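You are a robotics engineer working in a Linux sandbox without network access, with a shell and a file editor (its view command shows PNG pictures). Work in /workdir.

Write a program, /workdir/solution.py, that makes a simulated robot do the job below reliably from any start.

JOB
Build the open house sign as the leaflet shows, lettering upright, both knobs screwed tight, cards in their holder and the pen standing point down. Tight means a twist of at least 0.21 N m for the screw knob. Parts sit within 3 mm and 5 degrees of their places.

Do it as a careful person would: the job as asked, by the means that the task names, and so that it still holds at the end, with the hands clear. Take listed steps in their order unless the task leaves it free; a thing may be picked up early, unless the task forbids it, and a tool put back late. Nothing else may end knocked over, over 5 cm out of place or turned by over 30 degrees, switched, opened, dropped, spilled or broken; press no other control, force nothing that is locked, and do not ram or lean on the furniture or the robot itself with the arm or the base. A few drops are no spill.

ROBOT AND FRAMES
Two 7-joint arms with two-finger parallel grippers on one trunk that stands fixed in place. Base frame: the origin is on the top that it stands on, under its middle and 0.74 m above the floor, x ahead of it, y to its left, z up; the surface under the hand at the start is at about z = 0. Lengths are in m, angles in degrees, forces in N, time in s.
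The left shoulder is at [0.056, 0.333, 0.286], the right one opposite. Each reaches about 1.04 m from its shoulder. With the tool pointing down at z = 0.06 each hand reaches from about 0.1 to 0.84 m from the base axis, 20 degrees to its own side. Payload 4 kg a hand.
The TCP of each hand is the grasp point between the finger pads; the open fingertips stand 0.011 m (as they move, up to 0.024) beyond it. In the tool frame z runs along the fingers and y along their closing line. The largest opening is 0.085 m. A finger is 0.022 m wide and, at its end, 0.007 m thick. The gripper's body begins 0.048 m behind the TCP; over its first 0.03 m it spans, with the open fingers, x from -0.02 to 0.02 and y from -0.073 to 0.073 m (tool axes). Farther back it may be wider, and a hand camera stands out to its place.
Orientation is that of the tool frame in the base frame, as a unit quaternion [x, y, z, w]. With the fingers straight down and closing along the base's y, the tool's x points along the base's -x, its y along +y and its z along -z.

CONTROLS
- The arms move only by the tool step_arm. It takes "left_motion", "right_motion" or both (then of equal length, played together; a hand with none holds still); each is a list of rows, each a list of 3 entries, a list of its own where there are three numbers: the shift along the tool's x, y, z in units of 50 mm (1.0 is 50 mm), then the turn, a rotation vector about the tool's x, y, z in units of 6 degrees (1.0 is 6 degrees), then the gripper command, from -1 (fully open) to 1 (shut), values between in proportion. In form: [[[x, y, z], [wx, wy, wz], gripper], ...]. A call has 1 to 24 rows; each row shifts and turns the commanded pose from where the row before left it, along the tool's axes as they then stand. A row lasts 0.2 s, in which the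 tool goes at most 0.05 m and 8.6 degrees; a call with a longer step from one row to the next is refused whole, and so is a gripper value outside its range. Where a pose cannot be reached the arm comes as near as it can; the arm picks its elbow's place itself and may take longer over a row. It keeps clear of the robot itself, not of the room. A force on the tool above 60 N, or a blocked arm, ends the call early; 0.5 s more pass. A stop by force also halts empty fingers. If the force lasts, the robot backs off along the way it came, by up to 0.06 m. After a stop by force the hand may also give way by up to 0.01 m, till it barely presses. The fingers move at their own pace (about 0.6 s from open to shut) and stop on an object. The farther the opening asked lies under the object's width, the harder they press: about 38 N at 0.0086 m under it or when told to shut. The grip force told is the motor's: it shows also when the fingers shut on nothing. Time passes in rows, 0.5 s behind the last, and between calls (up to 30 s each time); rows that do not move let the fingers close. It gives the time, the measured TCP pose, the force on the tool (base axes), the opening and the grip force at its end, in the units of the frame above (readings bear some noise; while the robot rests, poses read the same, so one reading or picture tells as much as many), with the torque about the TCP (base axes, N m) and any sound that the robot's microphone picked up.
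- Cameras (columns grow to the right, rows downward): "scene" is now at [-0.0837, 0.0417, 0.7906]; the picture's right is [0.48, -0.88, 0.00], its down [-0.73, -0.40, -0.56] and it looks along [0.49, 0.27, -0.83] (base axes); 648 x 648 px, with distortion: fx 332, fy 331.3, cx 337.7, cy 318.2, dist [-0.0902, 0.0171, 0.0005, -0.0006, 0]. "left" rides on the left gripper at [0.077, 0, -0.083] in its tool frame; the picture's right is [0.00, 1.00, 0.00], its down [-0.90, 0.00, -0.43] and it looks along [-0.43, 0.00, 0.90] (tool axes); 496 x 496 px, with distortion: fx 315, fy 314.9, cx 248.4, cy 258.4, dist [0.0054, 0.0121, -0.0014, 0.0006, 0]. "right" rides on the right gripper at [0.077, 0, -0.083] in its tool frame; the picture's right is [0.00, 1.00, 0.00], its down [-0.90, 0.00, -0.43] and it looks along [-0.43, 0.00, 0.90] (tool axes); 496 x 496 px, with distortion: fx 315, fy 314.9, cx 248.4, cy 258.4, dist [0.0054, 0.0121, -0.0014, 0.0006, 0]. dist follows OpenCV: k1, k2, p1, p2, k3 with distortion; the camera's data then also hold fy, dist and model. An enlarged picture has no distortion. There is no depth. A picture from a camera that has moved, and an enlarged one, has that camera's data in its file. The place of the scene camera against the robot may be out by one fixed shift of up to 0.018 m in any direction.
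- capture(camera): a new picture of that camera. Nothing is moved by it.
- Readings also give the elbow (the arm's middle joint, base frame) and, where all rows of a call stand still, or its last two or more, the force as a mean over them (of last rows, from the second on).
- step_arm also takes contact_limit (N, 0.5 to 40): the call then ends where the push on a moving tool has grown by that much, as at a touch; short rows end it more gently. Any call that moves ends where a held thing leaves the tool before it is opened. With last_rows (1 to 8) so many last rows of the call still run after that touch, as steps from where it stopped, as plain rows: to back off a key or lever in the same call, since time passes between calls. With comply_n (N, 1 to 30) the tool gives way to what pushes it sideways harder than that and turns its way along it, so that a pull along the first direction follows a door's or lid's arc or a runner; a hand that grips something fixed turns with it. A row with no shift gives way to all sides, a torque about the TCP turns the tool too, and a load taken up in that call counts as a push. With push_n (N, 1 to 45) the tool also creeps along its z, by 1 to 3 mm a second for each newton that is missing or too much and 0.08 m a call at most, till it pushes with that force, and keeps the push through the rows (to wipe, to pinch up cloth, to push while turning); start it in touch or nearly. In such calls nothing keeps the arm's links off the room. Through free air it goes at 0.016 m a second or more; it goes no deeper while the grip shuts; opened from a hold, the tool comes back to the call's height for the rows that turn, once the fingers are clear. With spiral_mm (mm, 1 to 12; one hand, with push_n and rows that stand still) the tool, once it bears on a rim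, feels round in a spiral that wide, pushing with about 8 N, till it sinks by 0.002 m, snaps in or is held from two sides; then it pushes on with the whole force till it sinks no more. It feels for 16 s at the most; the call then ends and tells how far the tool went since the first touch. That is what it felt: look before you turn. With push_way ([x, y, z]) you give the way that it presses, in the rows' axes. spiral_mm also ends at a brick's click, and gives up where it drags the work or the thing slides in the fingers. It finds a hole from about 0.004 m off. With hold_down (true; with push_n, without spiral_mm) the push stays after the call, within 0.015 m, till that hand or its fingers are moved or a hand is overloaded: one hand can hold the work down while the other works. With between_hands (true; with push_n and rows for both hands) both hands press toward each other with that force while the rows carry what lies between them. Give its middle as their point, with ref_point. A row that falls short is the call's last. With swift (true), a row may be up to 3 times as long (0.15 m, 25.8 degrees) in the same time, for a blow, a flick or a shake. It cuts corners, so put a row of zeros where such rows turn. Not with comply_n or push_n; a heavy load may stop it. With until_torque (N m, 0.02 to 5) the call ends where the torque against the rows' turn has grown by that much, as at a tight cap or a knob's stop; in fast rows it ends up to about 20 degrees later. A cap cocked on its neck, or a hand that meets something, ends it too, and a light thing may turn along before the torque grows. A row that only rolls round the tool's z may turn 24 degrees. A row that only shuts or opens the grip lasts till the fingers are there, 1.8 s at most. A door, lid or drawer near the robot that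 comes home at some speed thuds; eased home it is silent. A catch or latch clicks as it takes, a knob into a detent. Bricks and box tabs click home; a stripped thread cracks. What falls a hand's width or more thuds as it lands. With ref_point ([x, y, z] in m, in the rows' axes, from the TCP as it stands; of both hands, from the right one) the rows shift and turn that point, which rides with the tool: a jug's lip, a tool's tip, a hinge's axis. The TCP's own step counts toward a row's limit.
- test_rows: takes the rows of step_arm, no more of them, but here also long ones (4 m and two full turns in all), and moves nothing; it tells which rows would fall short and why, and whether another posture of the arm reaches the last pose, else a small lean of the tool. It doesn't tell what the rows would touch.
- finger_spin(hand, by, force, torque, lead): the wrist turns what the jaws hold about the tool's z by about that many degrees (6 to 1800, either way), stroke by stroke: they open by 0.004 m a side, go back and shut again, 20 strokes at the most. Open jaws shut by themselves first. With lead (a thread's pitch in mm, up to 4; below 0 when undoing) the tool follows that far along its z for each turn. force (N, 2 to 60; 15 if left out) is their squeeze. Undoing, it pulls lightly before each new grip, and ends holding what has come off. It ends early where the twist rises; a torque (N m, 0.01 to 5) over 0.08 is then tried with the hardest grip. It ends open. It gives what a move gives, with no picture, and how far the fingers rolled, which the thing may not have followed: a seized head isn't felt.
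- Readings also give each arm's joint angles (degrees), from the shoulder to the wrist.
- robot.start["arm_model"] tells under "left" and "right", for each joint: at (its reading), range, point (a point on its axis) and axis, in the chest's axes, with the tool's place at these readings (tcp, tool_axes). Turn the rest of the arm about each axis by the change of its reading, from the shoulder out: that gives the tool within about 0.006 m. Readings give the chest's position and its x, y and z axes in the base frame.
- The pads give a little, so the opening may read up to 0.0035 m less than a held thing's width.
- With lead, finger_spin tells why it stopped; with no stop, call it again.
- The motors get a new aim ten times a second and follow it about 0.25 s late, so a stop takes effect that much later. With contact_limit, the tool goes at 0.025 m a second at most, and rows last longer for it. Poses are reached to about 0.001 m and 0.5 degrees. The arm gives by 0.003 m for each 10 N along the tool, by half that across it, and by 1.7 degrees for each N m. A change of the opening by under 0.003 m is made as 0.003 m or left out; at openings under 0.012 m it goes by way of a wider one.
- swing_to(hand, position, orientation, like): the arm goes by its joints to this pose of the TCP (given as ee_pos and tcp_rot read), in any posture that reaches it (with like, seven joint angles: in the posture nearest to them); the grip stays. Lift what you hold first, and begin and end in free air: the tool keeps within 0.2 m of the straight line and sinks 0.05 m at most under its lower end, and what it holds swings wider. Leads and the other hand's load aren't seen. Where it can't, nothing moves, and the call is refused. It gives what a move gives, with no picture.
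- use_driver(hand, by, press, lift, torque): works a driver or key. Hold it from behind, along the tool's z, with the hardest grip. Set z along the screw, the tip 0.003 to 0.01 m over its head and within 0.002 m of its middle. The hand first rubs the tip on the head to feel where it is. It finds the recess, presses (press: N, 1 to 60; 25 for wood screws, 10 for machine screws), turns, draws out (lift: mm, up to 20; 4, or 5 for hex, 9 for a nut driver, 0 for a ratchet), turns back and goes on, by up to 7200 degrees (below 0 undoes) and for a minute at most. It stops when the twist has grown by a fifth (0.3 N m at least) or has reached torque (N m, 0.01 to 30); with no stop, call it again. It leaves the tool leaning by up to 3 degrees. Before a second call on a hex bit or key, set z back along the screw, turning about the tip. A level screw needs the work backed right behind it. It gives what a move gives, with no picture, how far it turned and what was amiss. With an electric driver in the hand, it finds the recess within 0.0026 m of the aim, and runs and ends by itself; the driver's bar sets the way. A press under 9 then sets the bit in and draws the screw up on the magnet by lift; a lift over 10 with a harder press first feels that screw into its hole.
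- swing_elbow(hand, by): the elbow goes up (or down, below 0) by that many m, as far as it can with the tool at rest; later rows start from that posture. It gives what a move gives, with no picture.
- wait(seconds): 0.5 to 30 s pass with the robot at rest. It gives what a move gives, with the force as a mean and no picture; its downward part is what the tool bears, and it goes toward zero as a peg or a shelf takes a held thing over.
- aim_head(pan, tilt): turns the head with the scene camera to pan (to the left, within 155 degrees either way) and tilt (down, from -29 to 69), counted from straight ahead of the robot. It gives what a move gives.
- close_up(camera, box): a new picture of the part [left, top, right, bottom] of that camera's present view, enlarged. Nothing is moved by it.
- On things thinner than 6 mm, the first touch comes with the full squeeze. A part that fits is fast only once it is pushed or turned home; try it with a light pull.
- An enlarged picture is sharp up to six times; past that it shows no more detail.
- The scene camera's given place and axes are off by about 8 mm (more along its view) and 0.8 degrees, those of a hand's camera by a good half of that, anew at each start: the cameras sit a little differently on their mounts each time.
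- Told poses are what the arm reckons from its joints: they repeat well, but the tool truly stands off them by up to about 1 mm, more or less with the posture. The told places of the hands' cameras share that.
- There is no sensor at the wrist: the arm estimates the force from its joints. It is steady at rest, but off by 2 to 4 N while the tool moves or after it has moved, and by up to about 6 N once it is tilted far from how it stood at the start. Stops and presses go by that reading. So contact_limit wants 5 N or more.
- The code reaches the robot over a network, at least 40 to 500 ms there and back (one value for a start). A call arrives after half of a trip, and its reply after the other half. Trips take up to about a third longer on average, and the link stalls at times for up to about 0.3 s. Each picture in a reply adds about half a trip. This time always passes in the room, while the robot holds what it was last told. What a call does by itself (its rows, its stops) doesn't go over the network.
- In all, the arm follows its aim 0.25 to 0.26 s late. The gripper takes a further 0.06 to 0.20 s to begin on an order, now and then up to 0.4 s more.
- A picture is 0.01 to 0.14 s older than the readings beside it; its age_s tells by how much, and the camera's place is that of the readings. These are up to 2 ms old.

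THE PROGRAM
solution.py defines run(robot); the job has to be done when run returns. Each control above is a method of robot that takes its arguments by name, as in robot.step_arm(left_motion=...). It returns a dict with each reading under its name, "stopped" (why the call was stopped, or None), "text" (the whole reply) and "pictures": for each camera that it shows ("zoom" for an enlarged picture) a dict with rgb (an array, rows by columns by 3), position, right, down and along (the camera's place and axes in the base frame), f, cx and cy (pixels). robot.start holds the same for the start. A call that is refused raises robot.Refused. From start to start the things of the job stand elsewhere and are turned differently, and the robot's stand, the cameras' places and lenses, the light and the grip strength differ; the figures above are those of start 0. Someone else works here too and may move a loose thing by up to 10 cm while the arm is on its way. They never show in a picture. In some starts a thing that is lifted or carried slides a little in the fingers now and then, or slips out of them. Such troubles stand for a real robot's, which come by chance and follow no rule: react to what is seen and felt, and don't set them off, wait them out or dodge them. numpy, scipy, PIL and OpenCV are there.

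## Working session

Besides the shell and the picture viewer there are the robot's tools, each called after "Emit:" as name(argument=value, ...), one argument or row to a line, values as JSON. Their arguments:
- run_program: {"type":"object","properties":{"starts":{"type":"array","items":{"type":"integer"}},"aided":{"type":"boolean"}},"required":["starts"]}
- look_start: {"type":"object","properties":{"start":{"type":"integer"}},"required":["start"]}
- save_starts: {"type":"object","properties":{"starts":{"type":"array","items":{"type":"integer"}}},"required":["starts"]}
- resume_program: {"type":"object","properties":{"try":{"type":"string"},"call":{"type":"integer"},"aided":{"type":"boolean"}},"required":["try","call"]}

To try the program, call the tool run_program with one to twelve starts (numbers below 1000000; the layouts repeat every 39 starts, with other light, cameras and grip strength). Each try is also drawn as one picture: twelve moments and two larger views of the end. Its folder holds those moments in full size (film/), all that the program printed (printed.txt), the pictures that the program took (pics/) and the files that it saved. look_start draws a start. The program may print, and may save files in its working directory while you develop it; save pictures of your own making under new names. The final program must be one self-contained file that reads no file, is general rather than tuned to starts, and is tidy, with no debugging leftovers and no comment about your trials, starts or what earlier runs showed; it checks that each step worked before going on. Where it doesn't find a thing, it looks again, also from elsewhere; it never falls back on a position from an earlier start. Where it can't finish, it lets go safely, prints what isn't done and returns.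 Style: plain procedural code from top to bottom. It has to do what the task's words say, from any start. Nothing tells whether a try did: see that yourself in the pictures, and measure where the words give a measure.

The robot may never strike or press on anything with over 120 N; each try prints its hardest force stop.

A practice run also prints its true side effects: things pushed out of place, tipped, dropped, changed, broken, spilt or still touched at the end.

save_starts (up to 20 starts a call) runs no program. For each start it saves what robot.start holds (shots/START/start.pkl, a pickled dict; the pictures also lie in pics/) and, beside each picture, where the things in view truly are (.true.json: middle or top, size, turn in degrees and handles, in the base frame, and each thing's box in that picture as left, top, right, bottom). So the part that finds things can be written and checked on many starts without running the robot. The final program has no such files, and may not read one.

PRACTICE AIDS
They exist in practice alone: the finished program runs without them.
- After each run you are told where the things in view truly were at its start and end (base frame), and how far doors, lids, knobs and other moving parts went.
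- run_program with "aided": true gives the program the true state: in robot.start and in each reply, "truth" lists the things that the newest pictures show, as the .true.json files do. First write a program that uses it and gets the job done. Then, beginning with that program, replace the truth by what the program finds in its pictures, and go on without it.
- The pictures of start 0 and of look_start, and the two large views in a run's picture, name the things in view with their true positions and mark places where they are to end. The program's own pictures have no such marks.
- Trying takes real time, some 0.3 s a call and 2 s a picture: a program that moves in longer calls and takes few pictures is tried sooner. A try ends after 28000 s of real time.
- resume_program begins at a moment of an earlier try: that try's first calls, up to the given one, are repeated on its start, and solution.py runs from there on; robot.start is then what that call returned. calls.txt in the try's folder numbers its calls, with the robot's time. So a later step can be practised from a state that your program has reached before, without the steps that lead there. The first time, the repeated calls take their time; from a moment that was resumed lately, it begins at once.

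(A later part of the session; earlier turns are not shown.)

```bash
cd /workdir && sed -n 1,330p src/i_job.py
```

```text
# ---------------------------------------------------------------- looking closely

LOOSE = ('first knob', 'second knob', 'holder', 'cards')


def camera_over(spot, height, yaw):
    """The tool's pose with the camera looking straight down at a spot."""
    return frame([*spot[:2], height]) @ turn(Z, yaw) @ DOWN @ turn(Z, 90) @ inv(MOUNT)


def view_of(target, distance, yaw, slant=0):
    """An easy, clear pose of the tool from which the camera looks at a point, turned and slanted about as asked."""
    options = grid(steps(-180, 165, 15), steps(-40, 40, 10))
    overhead = camera_over(target + 0.12 * distance * X, target[2] + distance, 0)
    tools = np.array([about(target, turn(Z, a) @ turn(Y, b)) @ overhead for a, b in options])
    costs = strain(tools) + (wrap(options[:, 0] - yaw) / 30) ** 2 + ((options[:, 1] - slant) / 15) ** 2
    costs += 20 * hidden(target + 0.015 * Z, (tools @ MOUNT)[:, :3, 3], obstacles())
    costs[clearance(tools, carried_balls(), obstacles()) < 0.025] = np.inf
    if costs.min() == np.inf:
        raise Trouble('there is no place to look from')
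    return tools[np.argmin(costs)]


def look_from(tool, points=None):
    travel(tool)
    settle()
    return look('left', points)


def look_around(round_number):
    """Pictures of the whole work area in front of the left arm; each round from other places."""
    turn_by, radius = [(0, 0.36), (20, 0.3), (-20, 0.42)][round_number % 3]
    views = []
    for bearing, yaw in ((-50, 90), (3, 180), (50, -90)):
        spot = SHOULDER + apply(turn(Z, bearing + turn_by), (radius + 0.04 * (bearing != 3)) * X)
        views.append(look_from(camera_over(spot, 0.55, yaw + turn_by)))
    return views


def calibrate_hand_camera():
    """Finds the mat, the base and the camera's true place on the hand. Gives the pictures of the whole work area."""
    for round_number in range(3):
        lenses['left'] = dict(error=np.eye(4), doubt=0.005, tint=None)
        things['mat']['pose'] = things['base']['pose'] = None
        views = look_around(round_number)
        if not spot('mat', views, SHOULDER + 0.3 * X, 0.3):
            continue
        lenses['left']['tint'] = mat_tint(views)
        by_tint = [dict(view, image=view['tint'][..., :2].copy(), faint=0.1) for view in views]
        calibrate('left', by_tint, ['mat'], 0.007, 0.03, 0.007)
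        if (spot('base', views, things['mat']['pose'][:3, 3], 0.35)
                and calibrate('left', views, ['mat', 'base'], 0.003, 0.005, 0.003) > 0.6):
            return views
    raise Trouble('the mat and the base were not found')


def calibrate_head_camera():
    """Finds the head camera's true place from the mat and the base, with the arm out of its way.

    Gives its picture of the whole work area, and closer ones of the mat's thirds."""
    thirds = [apply(things['mat']['pose'], grid([-0.14, 0.14], [y - 0.12, y + 0.12], [0, 0.1]))
              for y in (-0.24, 0, 0.24)]
    for bearing in (90, 70, 50):
        lenses['scene'] = dict(error=np.eye(4), doubt=0.015, tint=None)
        travel(camera_over(SHOULDER + apply(turn(Z, bearing), 0.42 * X), 0.55, bearing - 140))
        settle()
        views = [look('scene', body_points('mat'), 0.12)] + [look('scene', points, 0.03) for points in thirds]
        lenses['scene']['tint'] = mat_tint(views[:1])
        calibrate_from_afar(views[2])
        if calibrate('scene', views, ['mat', 'base'], 0.015, 0.008, 0) > 0.4:
            lenses['scene']['doubt'] = 0.002
            return views
    raise Trouble('the head camera does not show the base')


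def survey():
    """Finds the mat, the base, the cameras' true places, the parts and whatever else stands about."""
    far = calibrate_hand_camera()
    whole, *thirds = calibrate_head_camera()
    for name in list(things)[2:]:
        spot(name, far + [whole], things['mat']['pose'][:3, 3], 0.5)
        note_rack(name)
    near = [look_from(view_of(things['base']['pose'][:3, 3], 0.25, yaw, slant), body_points('base'))
            for yaw, slant in ((-90, -10), (180, -30), (90, 0))]
    calibrate('left', near + far, ['base'], 0.006, 0.016, 0.003)
    either_way = lookalikes(things['base']['kind'], things['base']['pose'])
    things['base']['pose'] = best_fit('base', either_way, near, [0.003, 0.003, 0, 0, 0, 1], 0.004)['pose']
    for sigma, reach in ((0.005, 0.008), (0.002, 0.004)):
        calibrate('left', near + far, ['base'], sigma, reach, 0.003)
    calibrate('left', near + far, ['mat', 'base'], 0.002, 0.001, 0.002)
    lenses['left']['doubt'] = 0.0015
    standing = ['base'] + [name for name in things if things[name]['rack']]
    for sigma, reach in ((0.008, 0.006), (0.004, 0.002)):
        calibrate('scene', near + far + thirds, standing, sigma, reach, 0.003)
    for name in list(things)[:1:-1]:
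        if things[name]['pose'] is None or name in LOOSE:
            locate(name)
    clutter[:] = find_clutter(far)


def note_rack(name):
    """A part that stands upright and was never moved stands in its rack, if its kind has one."""
    thing = things[name]
    if thing['kind']['rack'] and not thing['moved'] and thing['pose'] is not None and thing['pose'][2, 2] > 0.9999:
        if len(thing['kind']['bare']) and thing['pose'][:3, 0] @ things['base']['pose'][:3, 0] < 0:
            thing['pose'] = thing['pose'] @ turn(Z, 180)
        thing['rack'] = placed(thing['pose'], thing['kind']['rack'])
        sunk = max(S[2, 3] + half[2] for S, half in thing['rack']) - body_points(name)[:, 2].min()
        thing['homes'] = [make_place(thing['pose'] @ stand, sunk, give=3) for stand in thing['kind']['stands']]


def look_at(name, distance, aside):
    """Goes to where the camera has a good view of a thing, as far as its place is known."""
    at = middle_of(name)
    travel(view_of(at, distance + norm(things[name]['kind']['outline'][1]), heading(at - SHOULDER) + 180 + aside, -25))


def measure(name):
    """Measures a thing from two sides, once more if it lies well off the camera's aim. Tells whether it was seen."""
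    thing = things[name]
    for _ in range(2):
        aimed, thing['sure'] = middle_of(name), False
        side = 40 * np.sign(wrap(heading(hand['aim'][:3, 0]) - heading(aimed - SHOULDER)))
        look_at(name, 0.22, side)
        settle()
        first = look('left', body_points(name), 0.04)
        look_at(name, 0.22, -side)
        if not inspect(name, [first]) or norm(middle_of(name) - aimed) < 0.03:
            break
    return thing['sure']


def locate(name):
    """Measures a thing. If it is not where it was thought to be, looks round there, then everywhere."""
    thing, shunned = things[name], []
    move([raised(hand['aim'], 0.1)], pace=0.03)
    for attempt in range(6):
        if thing['pose'] is not None:
            if measure(name):
                return
            at = middle_of(name)
            shunned = [solid(at - 0.03, at + 0.03)] * (attempt in (2, 4))
        if attempt == 0 and thing['pose'] is not None:
            look_at(name, 0.4, 0)
            spot(name, both_views(at[None], 0.25), at, 0.2)
        elif attempt < 5:
            views = look_around(attempt) + [look('scene', body_points('mat'), 0.12)]
            spot(name, views, things['mat']['pose'][:3, 3], 0.55, shunned)
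    raise NotFound('the %s was not found' % name)


def both_views(points, margin):
    settle()
    return [look(camera, points, margin) for camera in ('left', 'scene')]


def convincing(found):
    return found['share'] > 0.5 and found['share'] + found['paint'] > 0.85


def inspect(name, earlier=()):
    """Measures a thing with both cameras from where the hand is now. Tells whether it was seen."""
    thing = things[name]
    views = [*earlier, *both_views(body_points(name), 0.012 if thing['sure'] else 0.04)]
    loose = thing['moved'] or not thing['rack'] or thing['pose'][2, 2] < 0.9999
    found = judge(name, [thing['pose']], views, loose)
    if not thing['sure'] or found['share'] < 0.7 or not convincing(found):
        loose = loose or not convincing(found)
        other = judge(name, candidates(name, views, loose), views, loose)
        found = other if other['score'] > found['score'] + 0.06 * thing['sure'] else found
    if loose and 0.35 < found['share'] < 0.7:
        other = judge(name, lookalikes(thing['kind'], found['pose']), views, loose)
        found = other if other['score'] > found['score'] + 0.03 else found
    thing['sure'] = convincing(found)
    if thing['sure']:
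        thing['pose'] = found['pose']
        note_rack(name)
    return thing['sure']


def confirm(name):
    """Checks with the hand's camera that a thing is still where it was measured, and trims that place."""
    thing = things[name]
    settle()
    found = fit_thing(name, thing['pose'], [look('left', body_points(name))], [0.001, 0.001, 0, 0, 0, 1], 0.003)
    thing['sure'] = convincing(found)
    if thing['sure']:
        thing['pose'] = found['pose']
    return thing['sure']


def measure_load(hosts=()):
    """Measures how the part sits in the fingers. Gives the shift and turn by which its hosts look to be off."""
    name, within = hand['load']
    thing = things[name]
    thing['pose'] = hand['aim'] @ within
    views = both_views(np.vstack([body_points(name), body_points(name) - 0.03 * Z * bool(hosts)]), 0.015)
    check_load()
    tool, sigma = views[0]['told'] @ inv(MOUNT), [0.002, 0.0004, 0.002, 0.4, 2, 0.4]
    thing['pose'] = tool @ within
    found = fit_thing(name, thing['pose'], views, sigma, 0.003, tool, hosts)
    if found['share'] < 0.7:
        pads, pitch = tool @ frame(0.012 * Z), min(np.degrees(0.004 / thing['kind']['outline'][1].max()), 10)
        thing['pose'] = tool @ thing['gripped']
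        for slips in (grid([-0.006, 0, 0.006], [0], [0, 0.006, 0.012, 0.018], [0], [-20, -10, 0, 10, 20], [0]),
                      grid([-0.003, 0, 0.003], [0], [-0.003, 0, 0.003], [0], [-pitch, 0, pitch], [0])):
            guesses = [pads @ nudge(slip) @ inv(pads) @ thing['pose'] for slip in slips]
            thing['pose'] = best_fit(name, guesses, views, sigma, 0.004, tool)['pose']
        other = fit_thing(name, thing['pose'], views, sigma, 0.002, tool, hosts)
        found = other if other['score'] > found['score'] + 0.08 else found
    if hosts:
        slides = [found['pose'] @ frame(slide) for slide in thing['kind']['slides'] if 0 < norm(slide) < 0.013]
        slid = best_fit(name, slides, views, sigma, 0.002, tool)['pose']
        other = fit_thing(name, slid, views, sigma, 0.002, tool, hosts)
        found = other if other['score'] > found['score'] + 0.04 and other['found'] > found['found'] else found
    if found['share'] > 0.4:
        hand['load'] = name, inv(tool) @ found['pose']
    thing['pose'] = tool @ hand['load'][1]
    if found['amiss'] > 0.7:
        raise Trouble('the %s is not where it was' % ' or the '.join(hosts))
    if not hosts:
        return np.eye(4)
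    spots = np.array([things[host]['pose'][:3, 3] for host in hosts])
    lines = [each[-1] - each[0] for each in (spots, spots + found['shifts'])]
    return shifted(about(spots.mean(0), turn(Z, heading(lines[1]) - heading(lines[0]))), found['shifts'].mean(0))


# ---------------------------------------------------------------- taking and placing

TWIST, PITCH = 0.29, 1.25  # N m, mm
KNOB_GRIP = 0.033
WIDTH_DOUBT = 0.0035
FEELS = 0.0012 * np.array([0 * X, 0 * X, X, -X, Y, -Y, X + Y, -X - Y, X - Y, Y - X, 2 * X, -2 * X])


def still_held():
    return grip_width() > 0.4 * things[hand['load'][0]]['width']


def check_load():
    if not still_held():
        raise Trouble('the %s has slipped out of the fingers' % hand['load'][0])


def hover_over(name, tool, width):
    """The tool's pose raised until the fingers are well above a part."""
    lowest = apply(tool, balls_at(width)[:, :3])[:, 2].min()
    return shifted(tool, Z * (body_points(name)[:, 2].max() + 0.028 - lowest))


def approach(name, goals):
    """Goes over a part and measures it from there. Gives the plan for gripping it."""
    onward, seen = goal_costs(name, goals), False
    for attempt in range(6):
        plan = plan_move(name, goals, onward)
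        clear = backed_off(plan['tool'], plan['start']['way'][-1])
        hover = backed_off(clear, max(hover_over(name, clear, plan['width'])[2, 3] - clear[2, 3], 0) * Z)
        off = offset(inv(hand['aim']) @ hover)
        hand['opening'] = plan['opening']
        if seen and norm(off[:3]) < 0.025 and norm(off[3:]) < 16:
            move([hover])
            return plan
        travel(hover)
        before = middle_of(name)
        change = norm(middle_of(name) - before) if confirm(name) or inspect(name) else np.inf
        if change < 0.0015 and attempt > 1:
            return plan
        seen = change < 0.005
        if not seen:
            locate(name)
    raise Trouble('the %s could not be measured' % name)


def take(name, goals):
    """Grips a part and lifts it. Gives the place where it is to go."""
    thing, plan = things[name], approach(name, goals)
    way = [backed_off(plan['tool'], shift) for shift in plan['start']['way']]
    hand['way out'] = way[1:]
    move(way[:0:-1])
    follow(way[:1], contact_limit=10)
    if norm(hand['aim'][:3, 3] - plan['tool'][:3, 3]) > 0.002:
        raise Trouble('the fingers met something on the way to the ' + name)
    thing.update(width=plan['width'], moved=True, gripped=inv(plan['tool']) @ plan['start']['pose'])
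    if not -WIDTH_DOUBT < set_opening(0) - plan['width'] < WIDTH_DOUBT + 0.008 * plan['askew']:
        set_opening(plan['opening'])
        raise Trouble('the %s is not rightly between the fingers' % name)
    hand['load'] = name, thing['gripped']
    move(way[1:], pace=0.015)
    hand['way out'] = []
    return plan['place']


def push_clear(name, goals):
    """Pushes a part that the fingers cannot get round to where it has more room."""
    thing, (first, last, after) = things[name], plan_push(name, goals)
    hand['opening'] = 0
    travel(hover_over(name, first, 0))
    thing.update(moved=True, sure=False, pushes=thing['pushes'] + 1)
    hand['way out'] = [hand['aim']]
    move([first], contact_limit=8)
    hand['way out'] = []
    if not follow([last], contact_limit=12):
        thing['pose'] = after
    back = shifted(hand['aim'], 0.004 * unit((first - last)[:3, 3]))
    move([back, shifted(back, 0.06 * Z)], pace=0.02)


def holding_at(pose):
    return pose @ inv(hand['load'][1])


def lower_into(place, seat, feel):
    """Lines the part up just over its seat, aside by feel (in the tool's axes), and lowers it.

    Gives how far short of the seat it stopped; the whole entry if one of its ends was held back."""
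    entry, seat = place['entry'], shifted(seat, hand['aim'][:3, :3] @ feel * [1, 1, 0])
    above = holding_at(shifted(seat, (entry + 0.004) * Z))
    height = max(hand['aim'][2, 3], above[2, 3] + 0.002)
    move([raised(hand['aim'], height), raised(above, height), above], pace=0.01)
    settle()
    seat = shifted(seat, np.clip(above[:3, 3] - tool_pose()[:3, 3], -0.002, 0.002) * [1, 1, 0])
    before = hand['load'][1]
    for left in [entry - 0.036, -0.003] if entry > 0.04 else [-0.003]:
        stopped = follow([shifted(seat, left * Z) @ inv(before)], contact_limit=7)
        check_load()
        if len(place['hosts']) > 1 or place['hosts'] and norm((seat - holding_at(seat))[:2, 3]) > 0.025:
            measure_load()
            if norm(offset(inv(before) @ hand['load'][1])[3:]) > 2.5:
                return entry
```

```bash
cd /workdir && sed -n 330,610p src/i_job.py
```

```text
                return entry
        if stopped:
            break
    return (tool_pose() @ before)[2, 3] - seat[2, 3]


def start_on_thread(name, place, seat):
    """Feels the top of the stud, seeks the spot where the knob sinks below that, and gives it a first twist."""
    top = lower_into(place, seat, 0.0045 * Y)
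    if abs(top - place['entry']) > 0.004 or not any(lower_into(place, seat, feel) < top - 0.0011 for feel in FEELS):
        raise Trouble('the %s does not catch its stud' % name)
    follow([about(apply(hand['aim'], hand['load'][1][:3, 3]), turn(Z, -20)) @ hand['aim']], push_n=5)
    hand['aim'] = tool_pose()


def lower_by_touch():
    lowest = apply(hand['aim'], balls_at(grip_width())[:, :3])[:, 2].min()
    follow([shifted(hand['aim'], -lowest * Z)], contact_limit=6)


def put(name, place):
    """Carries the part to a place, lines it up and lowers it until it is seated, or has started on its thread."""
    way, entry = place['way'], place['entry']
    travel(holding_at(shifted(place['pose'], way[-1] + 0.015 * Z * (not entry))))
    hand['way out'] = [holding_at(shifted(place['pose'], shift)) for shift in way[1:]]
    if len(way) > 2:
        move(hand['way out'][:1], pace=0.015)
    for feel, share in zip(FEELS, steps(0.3, 0.45, 0.03)):
        correction, seat = measure_load(place['hosts']), leaning_place(place)
        if seat is None:
            if entry:
                raise Trouble('the %s has slid too far in the fingers' % name)
            return lower_by_touch()
        if place['axial']:
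            return start_on_thread(name, place, correction @ seat)
        if lower_into(place, correction @ seat, feel) < np.clip(share * entry, 0.0022, 0.006) or not entry:
            return
        move([raised(hand['aim'], holding_at(shifted(seat, way[1]))[2, 3])], pace=0.015)
    raise Trouble('the %s does not go in' % name)


def release():
    name, within = hand['load']
    things[name].update(pose=tool_pose() @ within, sure=True)
    set_opening(max(things[name]['width'], grip_width()) + RELEASE_PLAY)
    hand['load'] = None


def withdraw(name, way=(0 * Z,)):
    """Takes the open fingers off a part, along a place's way."""
    path = [shifted(hand['aim'], shift) for shift in way]
    top = hover_over(name, path[-1], things[name]['width'])[2, 3]
    hand['way out'] = path + [raised(path[-1], top)]
    move(hand['way out'], pace=0.02)
    hand['way out'] = []


def set_down(name):
    """Puts the held part back in its rack, or on a free spot."""
    thing = things[name]
    place = place_for_load(thing['homes']) or place_for_load(resting_places(name, thing['kind']['rests']))
    if place is None:
        raise Trouble('the %s cannot be put down as it is held' % name)
    put(name, place)
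    release()
    withdraw(name, place['way'])
    inspect(name)


def on_stud(name, goals):
    pose = things[name]['pose']
    offs = [pose[:3, 3] - goal['pose'][:3, 3] for goal in goals if goal['axial']]
    return pose[2, 2] > 0.98 and any(norm(off[:2]) < 0.004 and -0.003 < off[2] < 0.0115 for off in offs)


def screw_tight(name):
    """Grips a knob that stands on its stud from straight above, and turns it until it holds the twist twice running."""
    thing = things[name]
    head = frame(thing['pose'][:3, 3] + KNOB_GRIP * Z) @ turn(Z, heading(hand['aim'][:3, 0]))
    tools = head @ np.array(ALL_ROUND) @ DOWN
    tool = tools[np.argmin(strain(tools) + norm(tools[:, :3, 0] - hand['aim'][:3, 0]))]
    hand['opening'] = thing['width'] + PICK_PLAY
    if norm(tool[:3, 3] - hand['aim'][:3, 3]) > 0.02:
        travel(hover_over(name, tool, thing['width']))
    hand['way out'] = [hover_over(name, tool, thing['width'])]
    if follow([tool], contact_limit=10):
        raise Trouble('the fingers met something on the way to the ' + name)
    reached = False
    for _ in range(8):
        spun = hand['robot'].finger_spin(hand='left', by=90 if reached else 1800, force=15, torque=TWIST, lead=PITCH)
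        hand['readings'] = spun
        sunk, hand['aim'] = hand['aim'][2, 3] - tool_pose()[2, 3], tool_pose()
        thing['pose'][2, 3] = hand['aim'][2, 3] - KNOB_GRIP
        before, reached = reached, 'torque asked' in (spun['stopped'] or '')
        if before and reached:
            thing['tight'] = True
            return
        if spun['fingers rolled'] > 600 and sunk < 0.0008:
            break
    raise Trouble('the %s does not get tight' % name)


def in_place(name, goals):
    """Whether a part sits at one of the goals, and is tight if it is screwed on."""
    thing, kind, pose = things[name], things[name]['kind'], things[name]['pose']
    for goal in (goal for goal in goals if not goal['cost']):
        for twin in kind['twins']:
            there = goal['pose'] @ twin
            spin = offset(inv(there) @ pose)[3:]
            turned = angle(pose[:3, 2], there[:3, 2]) if kind['twins'] is ALL_ROUND else norm(spin)
            if norm(apply(pose, kind['middle']) - apply(there, kind['middle'])) < 0.0028 and turned < 4.5:
                return thing['tight'] or not goal['axial']
    return False


def recover(name):
    """After a trouble: notes a part that is lost or a grasp that failed, and gets the hand back out into free air."""
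    settle()
    hand['aim'] = tool_pose()
    thing, grasps = things[name], things[name]['kind']['grasps']
    if hand['load'] and not still_held():
        thing['pose'] = hand['aim'] @ hand['load'][1]
        thing['pose'][2, 3] -= body_points(name)[:, 2].min() - MAT_TOP
        hand['load'], thing['lost'] = None, True
    elif thing['grasp']:
        thing['doubts'] += 3.0 * (norm((grasps - grasps[thing['grasp']]).reshape(-1, 16)) < 0.3)
    thing.update(sure=False, grasp=[])
    ahead = [pose for pose in hand['way out'] if pose[2, 3] > hand['aim'][2, 3]]
    hand['way out'] = []
    if ahead:
        follow([raised(hand['aim'], ahead[0][2, 3])] + ahead[1:], pace=0.015, contact_limit=15)


def find_sign_again():
    """Looks whether the base is still where it was; if not, finds it anew, with all that is built on it."""
    before = things['base']['pose']
    look_at('base', 0.26, 0)
    views = both_views(body_points('base'), 0.06)
    if fit_thing('base', before, views, [0.0005, 0.0005, 0, 0, 0, 0.2], 0.001)['share'] > 0.55:
        return
    if not spot('base', views, before[:3, 3], 0.12) or calibrate('left', views[:1], ['base'], 0, 0.003, 0.003) < 0.55:
        things['base']['pose'] = before
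    for thing in things.values():
        if thing['done']:
            thing['pose'] = things['base']['pose'] @ inv(before) @ thing['pose']


def check_placed(name):
    """Looks at a part that has just been put down; at a standing post from the side where its groove should be."""
    pose = things[name]['pose']
    if things[name]['kind']['groove'] and pose[2, 2] > 0.9:
        travel(view_of(apply(pose, 0.11 * Z), 0.22, heading(pose[:3, 1]) + 180, -30))
    inspect(name)


def advance(name, goals):
    """Takes a part one step toward its goals: out of a corner, to a rest, to a goal, or down its stud."""
    if not on_stud(name, goals):
        try:
            place = take(name, goals)
        except NoGrip:
            if things[name]['pushes'] == 4:
                raise
            return push_clear(name, goals)
        put(name, place_for_load([place]) or place)
        release()
        if not place['axial']:
            withdraw(name, place['way'])
            return check_placed(name)
    screw_tight(name)
    withdraw(name)
    check_placed(name)


def bring(name, goals_of, done):
    """Brings a part to one of its goals, by way of rests if need be, until it is seen to be done."""
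    last_trouble = None
    for _ in range(12):
        try:
            if hand['load']:
                set_down(name)
                find_sign_again()
            if not things[name]['sure']:
                locate(name)
            goals = things[name]['goals'] = goals_of(name)
            if done(name, goals):
                return
            advance(name, goals)
        except Trouble as trouble:
            recover(name)
            if type(trouble) is type(last_trouble) is not Trouble:
                raise
            print('%s; trying again' % trouble)
            last_trouble = trouble
    raise Trouble('the %s is not in its place' % name)


def give_up():
    """Puts down whatever the hand still holds: properly if it can, else straight down until it touches."""
    name = hand['load'][0]
    try:
        set_down(name)
    except Trouble:
        recover(name)
    if hand['load']:
        lower_by_touch()
        release()


# ---------------------------------------------------------------- the job

ORDER = ['first post', 'second post', 'green strip', 'red panel', 'blue strip', 'rail',
         'first knob', 'second knob', 'holder', 'cards', 'pen']


def goals_for(name):
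    """Where a part belongs, going by the parts that are already in the sign."""
    base = things['base']['pose']
    posts = ('first post', 'second post')
    if name in posts:
        seats = [base @ frame([POST_X, -POST_Y, 0]), base @ frame([POST_X, POST_Y, 0]) @ turn(Z, 180)]
        other = things[posts[name == posts[0]]]['pose']
        return [make_place(seat, 0.018, ['base'], give=2) for seat in seats if norm(seat[:3, 3] - other[:3, 3]) > 0.02]
    tops = [apply(things[post]['pose'], POST_HEIGHT * Z) for post in posts]
    if name.endswith('knob'):
        other = things['second knob' if name == 'first knob' else 'first knob']['pose']
        return [make_place(frame([*top[:2], base[2, 3] + POST_HEIGHT + 0.01]), 0.009, [post], give=2, axial=True)
                for post, top in zip(posts, tops) if norm(top - other[:3, 3]) > 0.03]
    if name == 'pen':
        return [make_place(base @ frame(PEN_HOLE), 0.018, ['base'], give=2)]
    if name in ('holder', 'cards'):
        seat, aside = base @ frame(RECESS), -0.02 * base[:3, 0]
        if name == 'holder':
            leaning = seat @ frame([-0.0003, 0, 0.0018]) @ turn(Y, -8)
            return [make_place(pose, 0.007, ['base'], aside, cost, 3) for pose, cost in ((seat, 0), (leaning, 0.5))]
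        seat = frame([*apply(things['holder']['pose'], 0.028 * Z)[:2], seat[2, 3] + 0.004], base[:3, :3])
        return [make_place(seat @ turn(Y, -lean), 0.024, ['holder'], aside, 0.2 * lean ** 2, 3) for lean in (0, 2.5, 5)]
    height = {'green strip': 0, 'red panel': 0.03, 'blue strip': 0.116, 'rail': POST_HEIGHT}[name]
    line = (tops[1] - tops[0]) * np.sign((tops[1] - tops[0]) @ base[:3, 1])
    seat = frame([*np.mean(tops, 0)[:2], base[2, 3] + height]) @ turn(Z, heading(line) - 90)
    return [make_place(seat, STUD_TOP - height, posts, give=1.2 if name == 'red panel' else 2.5)]


def stand_knobs_up():
    """Stands the knobs on their feet while there is still room to get at them from the side."""
    for name in ('first knob', 'second knob'):
        try:
            bring(name, lambda knob: resting_places(knob, UPRIGHT), lambda knob, _: things[knob]['pose'][2, 2] > 0.98)
        except NoGrip:
            print('The %s is left lying until there is more room.' % name)


def build():
    for name in ORDER:
        if not things[name]['done']:
            bring(name, goals_for, in_place)
            things[name]['done'] = True


def run(robot):
    hand.update(robot=robot, readings=robot.start, opening=WIDEST, load=None)
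    hand['aim'], hand['way out'] = tool_pose(), []
    for name, kind in make_kit().items():
        things[name] = dict(kind=kind, pose=None, rack=[], homes=[], goals=[], grasp=[], doubts=0.0, pushes=0,
                            sure=False, moved=False, lost=False, tight=False, done=False)
    try:
        park_right_arm()
        move([raised(hand['aim'], 0.42)])
        survey()
        stand_knobs_up()
        build()
    except (Trouble, robot.Refused) as trouble:
        left = [name for name in ORDER if not things[name]['done']]
        print('Stopped: %s. Not in place: %s.' % (trouble, ', '.join(left)))
    if hand['load']:
        give_up()
    follow([lifted(hand['aim'], 0.38)], contact_limit=20)
```

```bash
cd /workdir && cat src/b_fit.py && cat bs.py && cat ev.py && cat lq && ./lq 032_start259 0 60
```

```text
# ---------------------------------------------------------------- fitting models to pictures

CROWD = 60  # more points than this on a model in one picture add little: their errors are alike


def project(view, points):
    """Pixels of points given in the camera's frame."""
    return points[..., :2] / np.maximum(points[..., 2:], 1e-3) * view['f'] + view['centre']


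def pick(image, uv):
    """The nearest pixels; the rim's for points outside the picture."""
    at = np.clip(uv + 0.5, 0, np.array(image.shape[1::-1]) - 1).astype(np.int32)
    return image[at[..., 1], at[..., 0]]


def edge_points(view, model, M, screens=(), step=5.0):
    """Points on the edges that show, closer on short ones; M leads into the camera's frame.

    Also gives each point's edge, with 1 in the place for outlines wherever it is one in this view."""
    E = model['edges'].copy()
    eye = np.linalg.inv(M)[:3, 3]
    sight = unit(eye - (E[:, :3] + E[:, 3:6]) / 2)
    facing = np.array([(sight * E[:, 6:9]).sum(1), (sight * E[:, 9:12]).sum(1)])
    outline = facing.prod(0) < 0
    shown = outline | (E[:, 12] == 0) & (facing.min(0) > 0.05)
    E[:, 12] = outline
    E = E[shown & (apply(M, E[:, :3])[:, 2] > 0.02) & (apply(M, E[:, 3:6])[:, 2] > 0.02)]
    length = np.minimum(norm(project(view, apply(M, E[:, :3])) - project(view, apply(M, E[:, 3:6]))), 4000)
    size, square = norm(E[:, :3] - E[:, 3:6]), np.abs(E[:, 6:12]).sum(1) == 2
    length *= np.where(square & (size > 0.005), np.sqrt(size.max(initial=0) / size) ** 0.8, 1)
    ends = np.cumsum(length)
    marks = np.arange(step / 2, ends[-1] if len(ends) else 0, step)
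    which = np.searchsorted(ends, marks)
    E = E[which]
    points = E[:, 3:6] - ((ends[which] - marks) / length[which])[:, None] * (E[:, 3:6] - E[:, :3])
    seen = pick(view['open'], project(view, apply(M, points))) > 0
    points, E = points[seen], E[seen]
    seen = ~hidden(eye, points, model['cores'], -0.0004) & ~hidden(np.zeros(3), apply(M, points), screens, -0.0004)
    return points[seen], E[seen]


def edge_normals(view, M, points, edges):
    """The points' pixels, and the directions across their edges there, which lead out of the thing."""
    uv = project(view, apply(M, points))
    along, out = (project(view, apply(M, points + 1e-4 * unit(way))) - uv
                  for way in (edges[:, 3:6] - edges[:, :3], edges[:, 6:9] + edges[:, 9:12]))
    normal = unit(along)[:, ::-1] * [1, -1]
    return uv, np.where((normal * out).sum(1, keepdims=True) < 0, -normal, normal)


def sample(image, uv):
    uv = uv.astype(np.float32)
    return cv2.remap(image, uv[..., 0], uv[..., 1], cv2.INTER_LINEAR, borderMode=cv2.BORDER_REPLICATE)


def nearest_edges(view, colour, edges, uv, normal, reach, scale):
    """For each point the likeliest edge across it: how far off in pixels, and how clear (0 to 1).

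    An edge is likelier with the thing's colour on its inner side and, if it is an outline, not on its outer one."""
    span = int(np.ceil(reach)) + 2
    steps = np.arange(-span, span + 1)
    line = uv[:, None] + steps[None, :, None] * normal[:, None]
    side = (normal[:, ::-1] * [1, -1])[:, None]
    profile = sum(sample(view['image'], line + k * side) for k in (-2, -1, 0, 1, 2)) / 5
    slope = norm(profile[:, 2:] - profile[:, :-2])
    mid, before, after = slope[:, 1:-1], slope[:, :-2], slope[:, 2:]
    clear = mid ** 2 / (mid ** 2 + view['faint'] ** 2) * ((mid >= before) & (mid > after))
    paint = likeness(view, colour)
    inner = np.maximum(*(sample(paint, line[:, 2:-2] - k * normal[:, None]) for k in (1.5, 3)))
    outer = np.maximum(*(sample(paint, line[:, 2:-2] + k * normal[:, None]) for k in (3, 3 + 0.002 * scale)))
    suits = np.where(edges[:, 12:13] > 0, inner * (1 - 0.65 * outer), np.minimum(inner, outer))
    suits = np.where(edges[:, 13:] > 0, suits + 0.05, 1)
    best = np.argmax(clear * suits * mid ** 0.3 * np.exp(-0.5 * (steps[2:-2] / (0.6 * reach)) ** 2), 1)
    m, b, a, clear, suits = (each[np.arange(len(uv)), best] for each in (mid, before, after, clear, suits))
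    fine = np.clip(0.5 * (a - b) / np.maximum(2 * m - a - b, 1e-9), -0.5, 0.5)
    return steps[2:-2][best] + fine, clear * np.minimum(suits / 0.35, 1)


def fit(jobs, sigma, reach, step=5.0):
    """Finds the numbers x (0 give or take sigma) that lay models on their edges in pictures.

    A job is (view, model, function from x to the model's frame in the camera's, screens in the camera's frame).
    reach is how far off (m) the edges may be at first.
    Gives x and, for each job, how many edge points it has and how many of them were found."""
    sigma = np.array(sigma, float)
    x = np.zeros(len(sigma))
    free = np.flatnonzero(sigma)
    tally = np.zeros((len(jobs), 2))
    for narrowing in (1, 0.6, 0.35, 0.2, 0.1, 0.05, 0):
        marks = []
        for k, (view, model, place, screens) in enumerate(jobs):
            M = place(x)
            points, edges = edge_points(view, model, M, screens, step)
            tally[k] = 0
            if len(points) < 4:
                continue
            uv, normal = edge_normals(view, M, points, edges)
            scale = view['f'] / np.median(apply(M, points)[:, 2])
            pixels = np.clip(reach * narrowing * scale, 2.5, 60)
            off, clear = nearest_edges(view, model['colour'], edges, uv, normal, pixels, scale)
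            tally[k] = len(off), np.sum(clear * np.exp(-0.5 * (off / max(1.2, 0.0003 * scale)) ** 2))
            goal = uv + off[:, None] * normal
            marks.append((view, place, points, goal, normal, clear / (1 + len(off) / CROWD), pixels))
        for _ in range(3):
            H, g = np.eye(len(free)), -x[free] / sigma[free]
            for view, place, points, goal, normal, clear, pixels in marks:
                M = place(x)
                now = project(view, apply(M, points))
                miss = ((goal - now) * normal).sum(1)
                J = np.zeros((len(points), len(free)))
                for i, k in enumerate(free):
                    moved = place(x + 1e-3 * sigma * (np.arange(len(x)) == k))
                    if not np.array_equal(moved, M):
                        J[:, i] = ((project(view, apply(moved, points)) - now) * normal).sum(1) * 1e3
                weight = clear / (1 + (miss / (0.3 * pixels)) ** 2) ** 2 / (0.6 * pixels) ** 2
                H += J.T @ (weight[:, None] * J)
                g += J.T @ (weight * miss)
            x[free] += np.linalg.solve(H, g) * sigma[free]
    return x, tally
# survey benchmark: python bs.py [runs]
exec(open('/workdir/off.py').read())
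TRUE={'first post':'grooved post','second post':'grooved post','green strip':'green sign strip','red panel':'red sign panel','blue strip':'blue sign strip','rail':'cap rail','first knob':'screw knob','second knob':'screw knob','holder':'card holder','cards':'business card pack','pen':'guest pen','base':'sign base','leaflet':'sign leaflet'}
def err(name,pose,truth):
    k=things[name]['kind']; m=apply(pose,k['middle']+([0,0,0.001] if 'post' in name else 0)); c=[t for t in truth if t['name']==TRUE.get(name)]
    if not c: return None
    t=min(c,key=lambda t:norm(m-t['centre'])); return (m-t['centre'])*1e3,angle(pose[:3,2],Z)-t['tilt'],t
def truth0():
    T={}
    for r in REC:
        if r['what']=='bring': break
        for t in r['truth']:
            if not any(u['name']==t['name'] and norm(np.array(u['centre'])-t['centre'])<0.02 for u in T.values()): T[len(T)]=t
    return list(T.values())
def fresh():
    things.clear(); things.update({n:dict(kind=k,pose=None,rack=[],sure=False,moved=False,lost=False,tight=False,done=False,doubts=0.0,goals=[]) for n,k in KIT.items()}); clutter[:]=[]
def replay_survey(quiet=False):
    ids=sorted(VIEWS); fresh(); T=truth0()
    far=[view_at(i) for i in ids[:3]]; near=[view_at(i) for i in ids[3:6]]; head=[view_at(i) for i in ids[6:8]]
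    globals()['look_around']=lambda n:far
    calibrate_hand_camera()
    def report(tag):
        out=[]
        for n in list(things)[1:]:
            
            e=things[n]['pose'] is not None and err(n,things[n]['pose'],T)
            out.append('%s %s'%(n.replace('first ','').replace('second ','')[:4],'NONE' if e is False else '?' if e is None else '%.1f'%norm(e[0])+('/%.0f'%e[1])*int(abs(e[1])>9)))
        if not quiet: print(RUN[-11:],tag,' '.join(out),flush=True)
    for name in list(things)[2:]:
        spot(name,far,things['mat']['pose'][:3,3],0.5); note_rack(name)
    report('')
    return far,near,head,T,report
if __name__=='__main__':
    for d in sys.argv[1:] or [d[5:] for d in sorted(glob.glob('runs/02[13]_*'))]:
        openrun(d); replay_survey()
# replay of recorded vision events: python ev.py RUN [name filter] [first id]
import os; __name__='x'; exec(open('/workdir/bs.py').read())
openrun(sys.argv[1]); old=int(RUN.split('/')[-1][:3])<24
FILT=sys.argv[2] if len(sys.argv)>2 else ''
groups={}
for r in REC:
    if r['what']=='fit' and r['views'][0]>sorted(VIEWS)[7 if old else 9] and len(r['views'])<4: groups.setdefault(tuple(r['views']),[]).append(r)
LENS={}
if old:
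    fn='/tmp/lens_%s.pkl'%RUN.split('/')[-1]
    if not glob.glob(fn):
        argv=sys.argv; sys.argv=argv[:2]; src=open('bs2.py').read(); exec(src[:src.index('for n in LOOSE')].split('\n',1)[1]); sys.argv=argv
        pickle.dump({k:dict(v,doubt=0.002) for k,v in lenses.items()},open(fn,'wb'))
    LENS=pickle.load(open(fn,'rb'))
settle=lambda:None; check_load=lambda:None
_fit=fit_thing; LAST=[]
def fit_thing(*a,**k): r=_fit(*a,**k); LAST.append(r); return r
for ids,rs in groups.items():
    r=rs[0]; name=r['name']
    if FILT not in name or (len(sys.argv)>3 and ids[0]!=int(sys.argv[3])): continue
    restore(r); lenses.update(LENS); views=[view_at(i) for i in ids]
    for t in things.values(): t.setdefault('goals',[]); t.setdefault('done',False)
    thing=things[name]; truth=r['truth']
    for k in range(REC.index(r) if 0 else 0): pass
    if thing['pose'] is None: continue
    if old:
        for n,t in things.items():   # true places for the others
            if t['pose'] is not None and 'post' in n and n!=name and t['moved'] and over('base',t['pose'][None,:2,3])[0]>0:
                s=np.sign((t['pose'][:3,3]-things['base']['pose'][:3,3])@things['base']['pose'][:3,1])
                t['pose']=things['base']['pose']@frame([POST_X,s*POST_Y,0])@turn(Z,90+90*s)
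    if name in ORDER and thing['moved'] and not thing['goals'] and (things['rail']['moved'] or 'knob' not in name): thing['goals']=goals_for(name)
    both_views=lambda *a:views[-2:]; look=lambda *a:views[0]
    e0=err(name,thing['pose'],truth); LAST.clear(); t0=time.process_time(); extra=''
    if r['axes'] is not None:
        what='load'; hosts=[h for h in r['hosts'] if h!='rail']
        try: c=measure_load(hosts); extra='corr %s amiss %.2f'%((offset(inv(thing['pose'])@c@thing['pose'])*[1e3,1e3,1e3,1,1,1]).round(1)[[0,1,2,5]],LAST[0]['amiss']) if hosts else ''
        except Trouble as e: extra='TROUBLE %s %.2f'%(e,LAST[0]['amiss'])
        ok=True
    elif len(ids)==1: what='conf'; ok=confirm(name)
    else: what='insp' if thing['sure'] else 'INSP'; ok=inspect(name,views[:-2])
    f=[x for x in LAST if np.allclose(x['pose'],thing['pose'])]; f=f[-1] if f else max(LAST,key=lambda x:x['score'])
    if ok: f=dict(f,pose=thing['pose'])
    e=err(name,f['pose'],truth)
    if e is None: continue
    dy=wrap(heading(f['pose'][:3,1] if abs(f['pose'][2,2])>.8 else f['pose'][:3,2])-e[2]['yaw'])
    dy=0 if name in('pen',) or 'knob' in name and f['pose'][2,2]>.8 else wrap(dy-90*('knob' in name)) if 'knob' in name or 'post' in name else wrap(2*dy)/2
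    bad=norm(e[0])>2.2 or (abs(e[1])>3.5 and 'knob' not in name) or abs(e[1])>10
    print('%s %s %3d %-11s %s sh %.2f p %.2f n%4d e0 %5.1f err %s tilt %5.1f yaw %6.1f %s %s %.1fs'%(RUN.split('/')[-1][:3]+'_'+RUN.split('start')[-1],what,ids[0],name,'ok ' if ok else 'NO ',f['share'],f['paint'],f['found'],norm(e0[0]),e[0].round(1),e[1],dy,extra,'BAD' if bad else '',time.process_time()-t0),flush=True)
    if len(sys.argv)>3:
        thing['pose']=f['pose']; names=[name]+[h for h in r['hosts']]
        tile([overlay(v,[(things[n]['kind'],into_camera(v)@things[n]['pose'],screens(v,n)) for n in names],1,5) for v in views],len(views),'a.png',640); print(e[2])
        for x in sorted(LAST,key=lambda x:-x["score"])[:int(os.environ.get("N",5))]: print('   ',brief(name,x['pose']),'sh %.2f p %.2f sc %.2f'%(x['share'],x['paint'],x['score']))
        break
#!/bin/sh
# lq RUN from to : log without swings, last fit of each call only
awk -v a=$2 -v b=$3 '$1>=a && $1<=b' /workdir/runs/$1/log.txt | grep -v "swing\|stop: step_arm contact" | awk '/ fit /{if(p!="" && k!=$1)print p; p=$0; k=$1; next} {if(p!=""){print p; p=""}; print}' | cut -c1-190
 15  38.3    fit mat pic 9 n 1 sh 0.32 p 0.76 (0.3003 0.5537 0.0040 y-88.3 t0.0) 
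 15  38.3 spot mat (0.3036 0.3860 0.0040 y90.1 t0.0) 0.6s
 15  38.3 calibrate 0.58 left [ 0.3  0.4  0.6  0.3 -0.  -0. ] 
 15  38.3    fit base pic 9 n 1 sh 0.37 p 0.77 (0.1837 0.3238 0.0210 y0.5 t0.0) 
 15  38.3 spot base (0.2437 0.3877 0.0210 y90.1 t0.0) 0.4s
 15  38.3 calibrate 0.90 left [ 1.1  0.7  0.9  0.3 -0.1  0. ] (0.2437 0.3877 0.0210 y90.0 t0.0)
 22  46.8 calibrate 0.84 scene [10.6 14.8 -1.8  0.3 -0.3 -0.4] (0.2437 0.3877 0.0210 y90.0 t0.0)
 22  46.8 spot leaflet (0.5383 0.2596 0.1334 y92.2 t31.0) 0.8s
 22  46.8 spot red panel (0.3390 0.6390 0.0510 y90.1 t0.0) err[-1. -6.  0.] T[y-90 t0] 0.4s
 22  46.8 spot green strip (0.2741 0.6413 0.0230 y90.1 t0.0) err[-0.9 -3.7  0. ] T[y-90 t0] 1.3s
 22  46.8 spot blue strip (0.2056 0.6412 0.0230 y90.0 t0.0) err[-4.4 -3.8  0. ] T[y-90 t0] 1.2s
 22  46.8 spot pen (0.3734 0.1534 0.0720 y90.0 t0.0) err[-1.6 -1.6  0. ] T[y-90 t0] 0.9s
 22  46.8 spot rail (0.3790 0.3881 0.0250 y89.9 t0.0) err[-1.  -1.9  0. ] T[y-90 t0] 1.7s
 22  46.8 spot first post (0.4037 0.5979 0.1010 y-94.2 t0.0) err[-1.3 -2.1 -0. ] T[y90 t0] 3.2s
 22  46.8 spot second post (0.4038 0.6875 0.1010 y-91.5 t0.0) err[-1.2 -2.5  0. ] T[y-90 t0] 2.9s
 22  46.8 spot first knob (0.2206 0.2353 0.0267 y102.5 t0.0) err[ 1.6 -0.7  3.6] T[y109 t90] 0.3s
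 22  46.8 spot second knob (0.3087 0.1685 0.0267 y75.0 t0.0) err[-7.3 -1.5  3.6] T[y-108 t90] 0.2s
 22  46.8 spot holder (0.1830 0.1369 0.0220 y126.0 t0.0) err[-6.  -5.1  0. ] T[y-54 t0] 1.6s
 22  46.8 spot cards (0.2981 0.0171 0.0255 y-117.2 t0.0) err[-0.9 -2.9 -6.5] T[y63 t10] 1.0s
 31  95.9 calibrate 0.71 left [ 2.6 -0.5  1.6  0.2 -0.1  0.2] (0.2444 0.3879 0.0210 y89.9 t0.0) err[-0.6 -2.1  0. ] T[y-90 t0]
 31  95.9    fit base pic 25 n 2 sh 0.77 p 0.90 (0.2444 0.3895 0.0210 y90.0 t0.0) err[-0.6 -0.5  0. ] T[y-90 t0] 
 31  95.9 calibrate 0.80 left [ 1.6 -1.7  2.9  0.   0.1  0.5] (0.2445 0.3889 0.0210 y89.8 t0.0) err[-0.5 -1.1  0. ] T[y-90 t0]
 31  95.9 calibrate 0.80 left [ 1.5 -1.7  2.9  0.   0.1  0.5] (0.2445 0.3889 0.0210 y89.7 t0.0) err[-0.5 -1.1  0. ] T[y-90 t0]
 31  95.9 calibrate 0.82 left [ 1.8 -1.4  2.7  0.1  0.   0.5] (0.2445 0.3890 0.0210 y89.7 t0.0) err[-0.5 -1.   0. ] T[y-90 t0]
 31  95.9 calibrate 0.81 scene [12.   8.3 -1.  -0.1 -0.4 -0.1] (0.2445 0.3889 0.0210 y89.7 t0.0) err[-0.5 -1.1  0. ] T[y-90 t0]
 31  95.9 calibrate 0.81 scene [12.2  7.  -1.2 -0.2 -0.4 -0.1] (0.2445 0.3889 0.0210 y89.7 t0.0) err[-0.5 -1.1  0. ] T[y-90 t0]
 39 111.2    fit cards pic 35 n 11 sh 0.68 p 0.96 (0.2972 0.0184 0.0312 y-117.8 t9.9) err[-1.8 -1.6 -0.8] T[y63 t10] 
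 47 136.1    fit holder pic 43 n 9 sh 0.72 p 0.50 (0.1866 0.1398 0.0217 y126.2 t0.4) err[-2.4 -2.2 -0.3] T[y-54 t0] 
```

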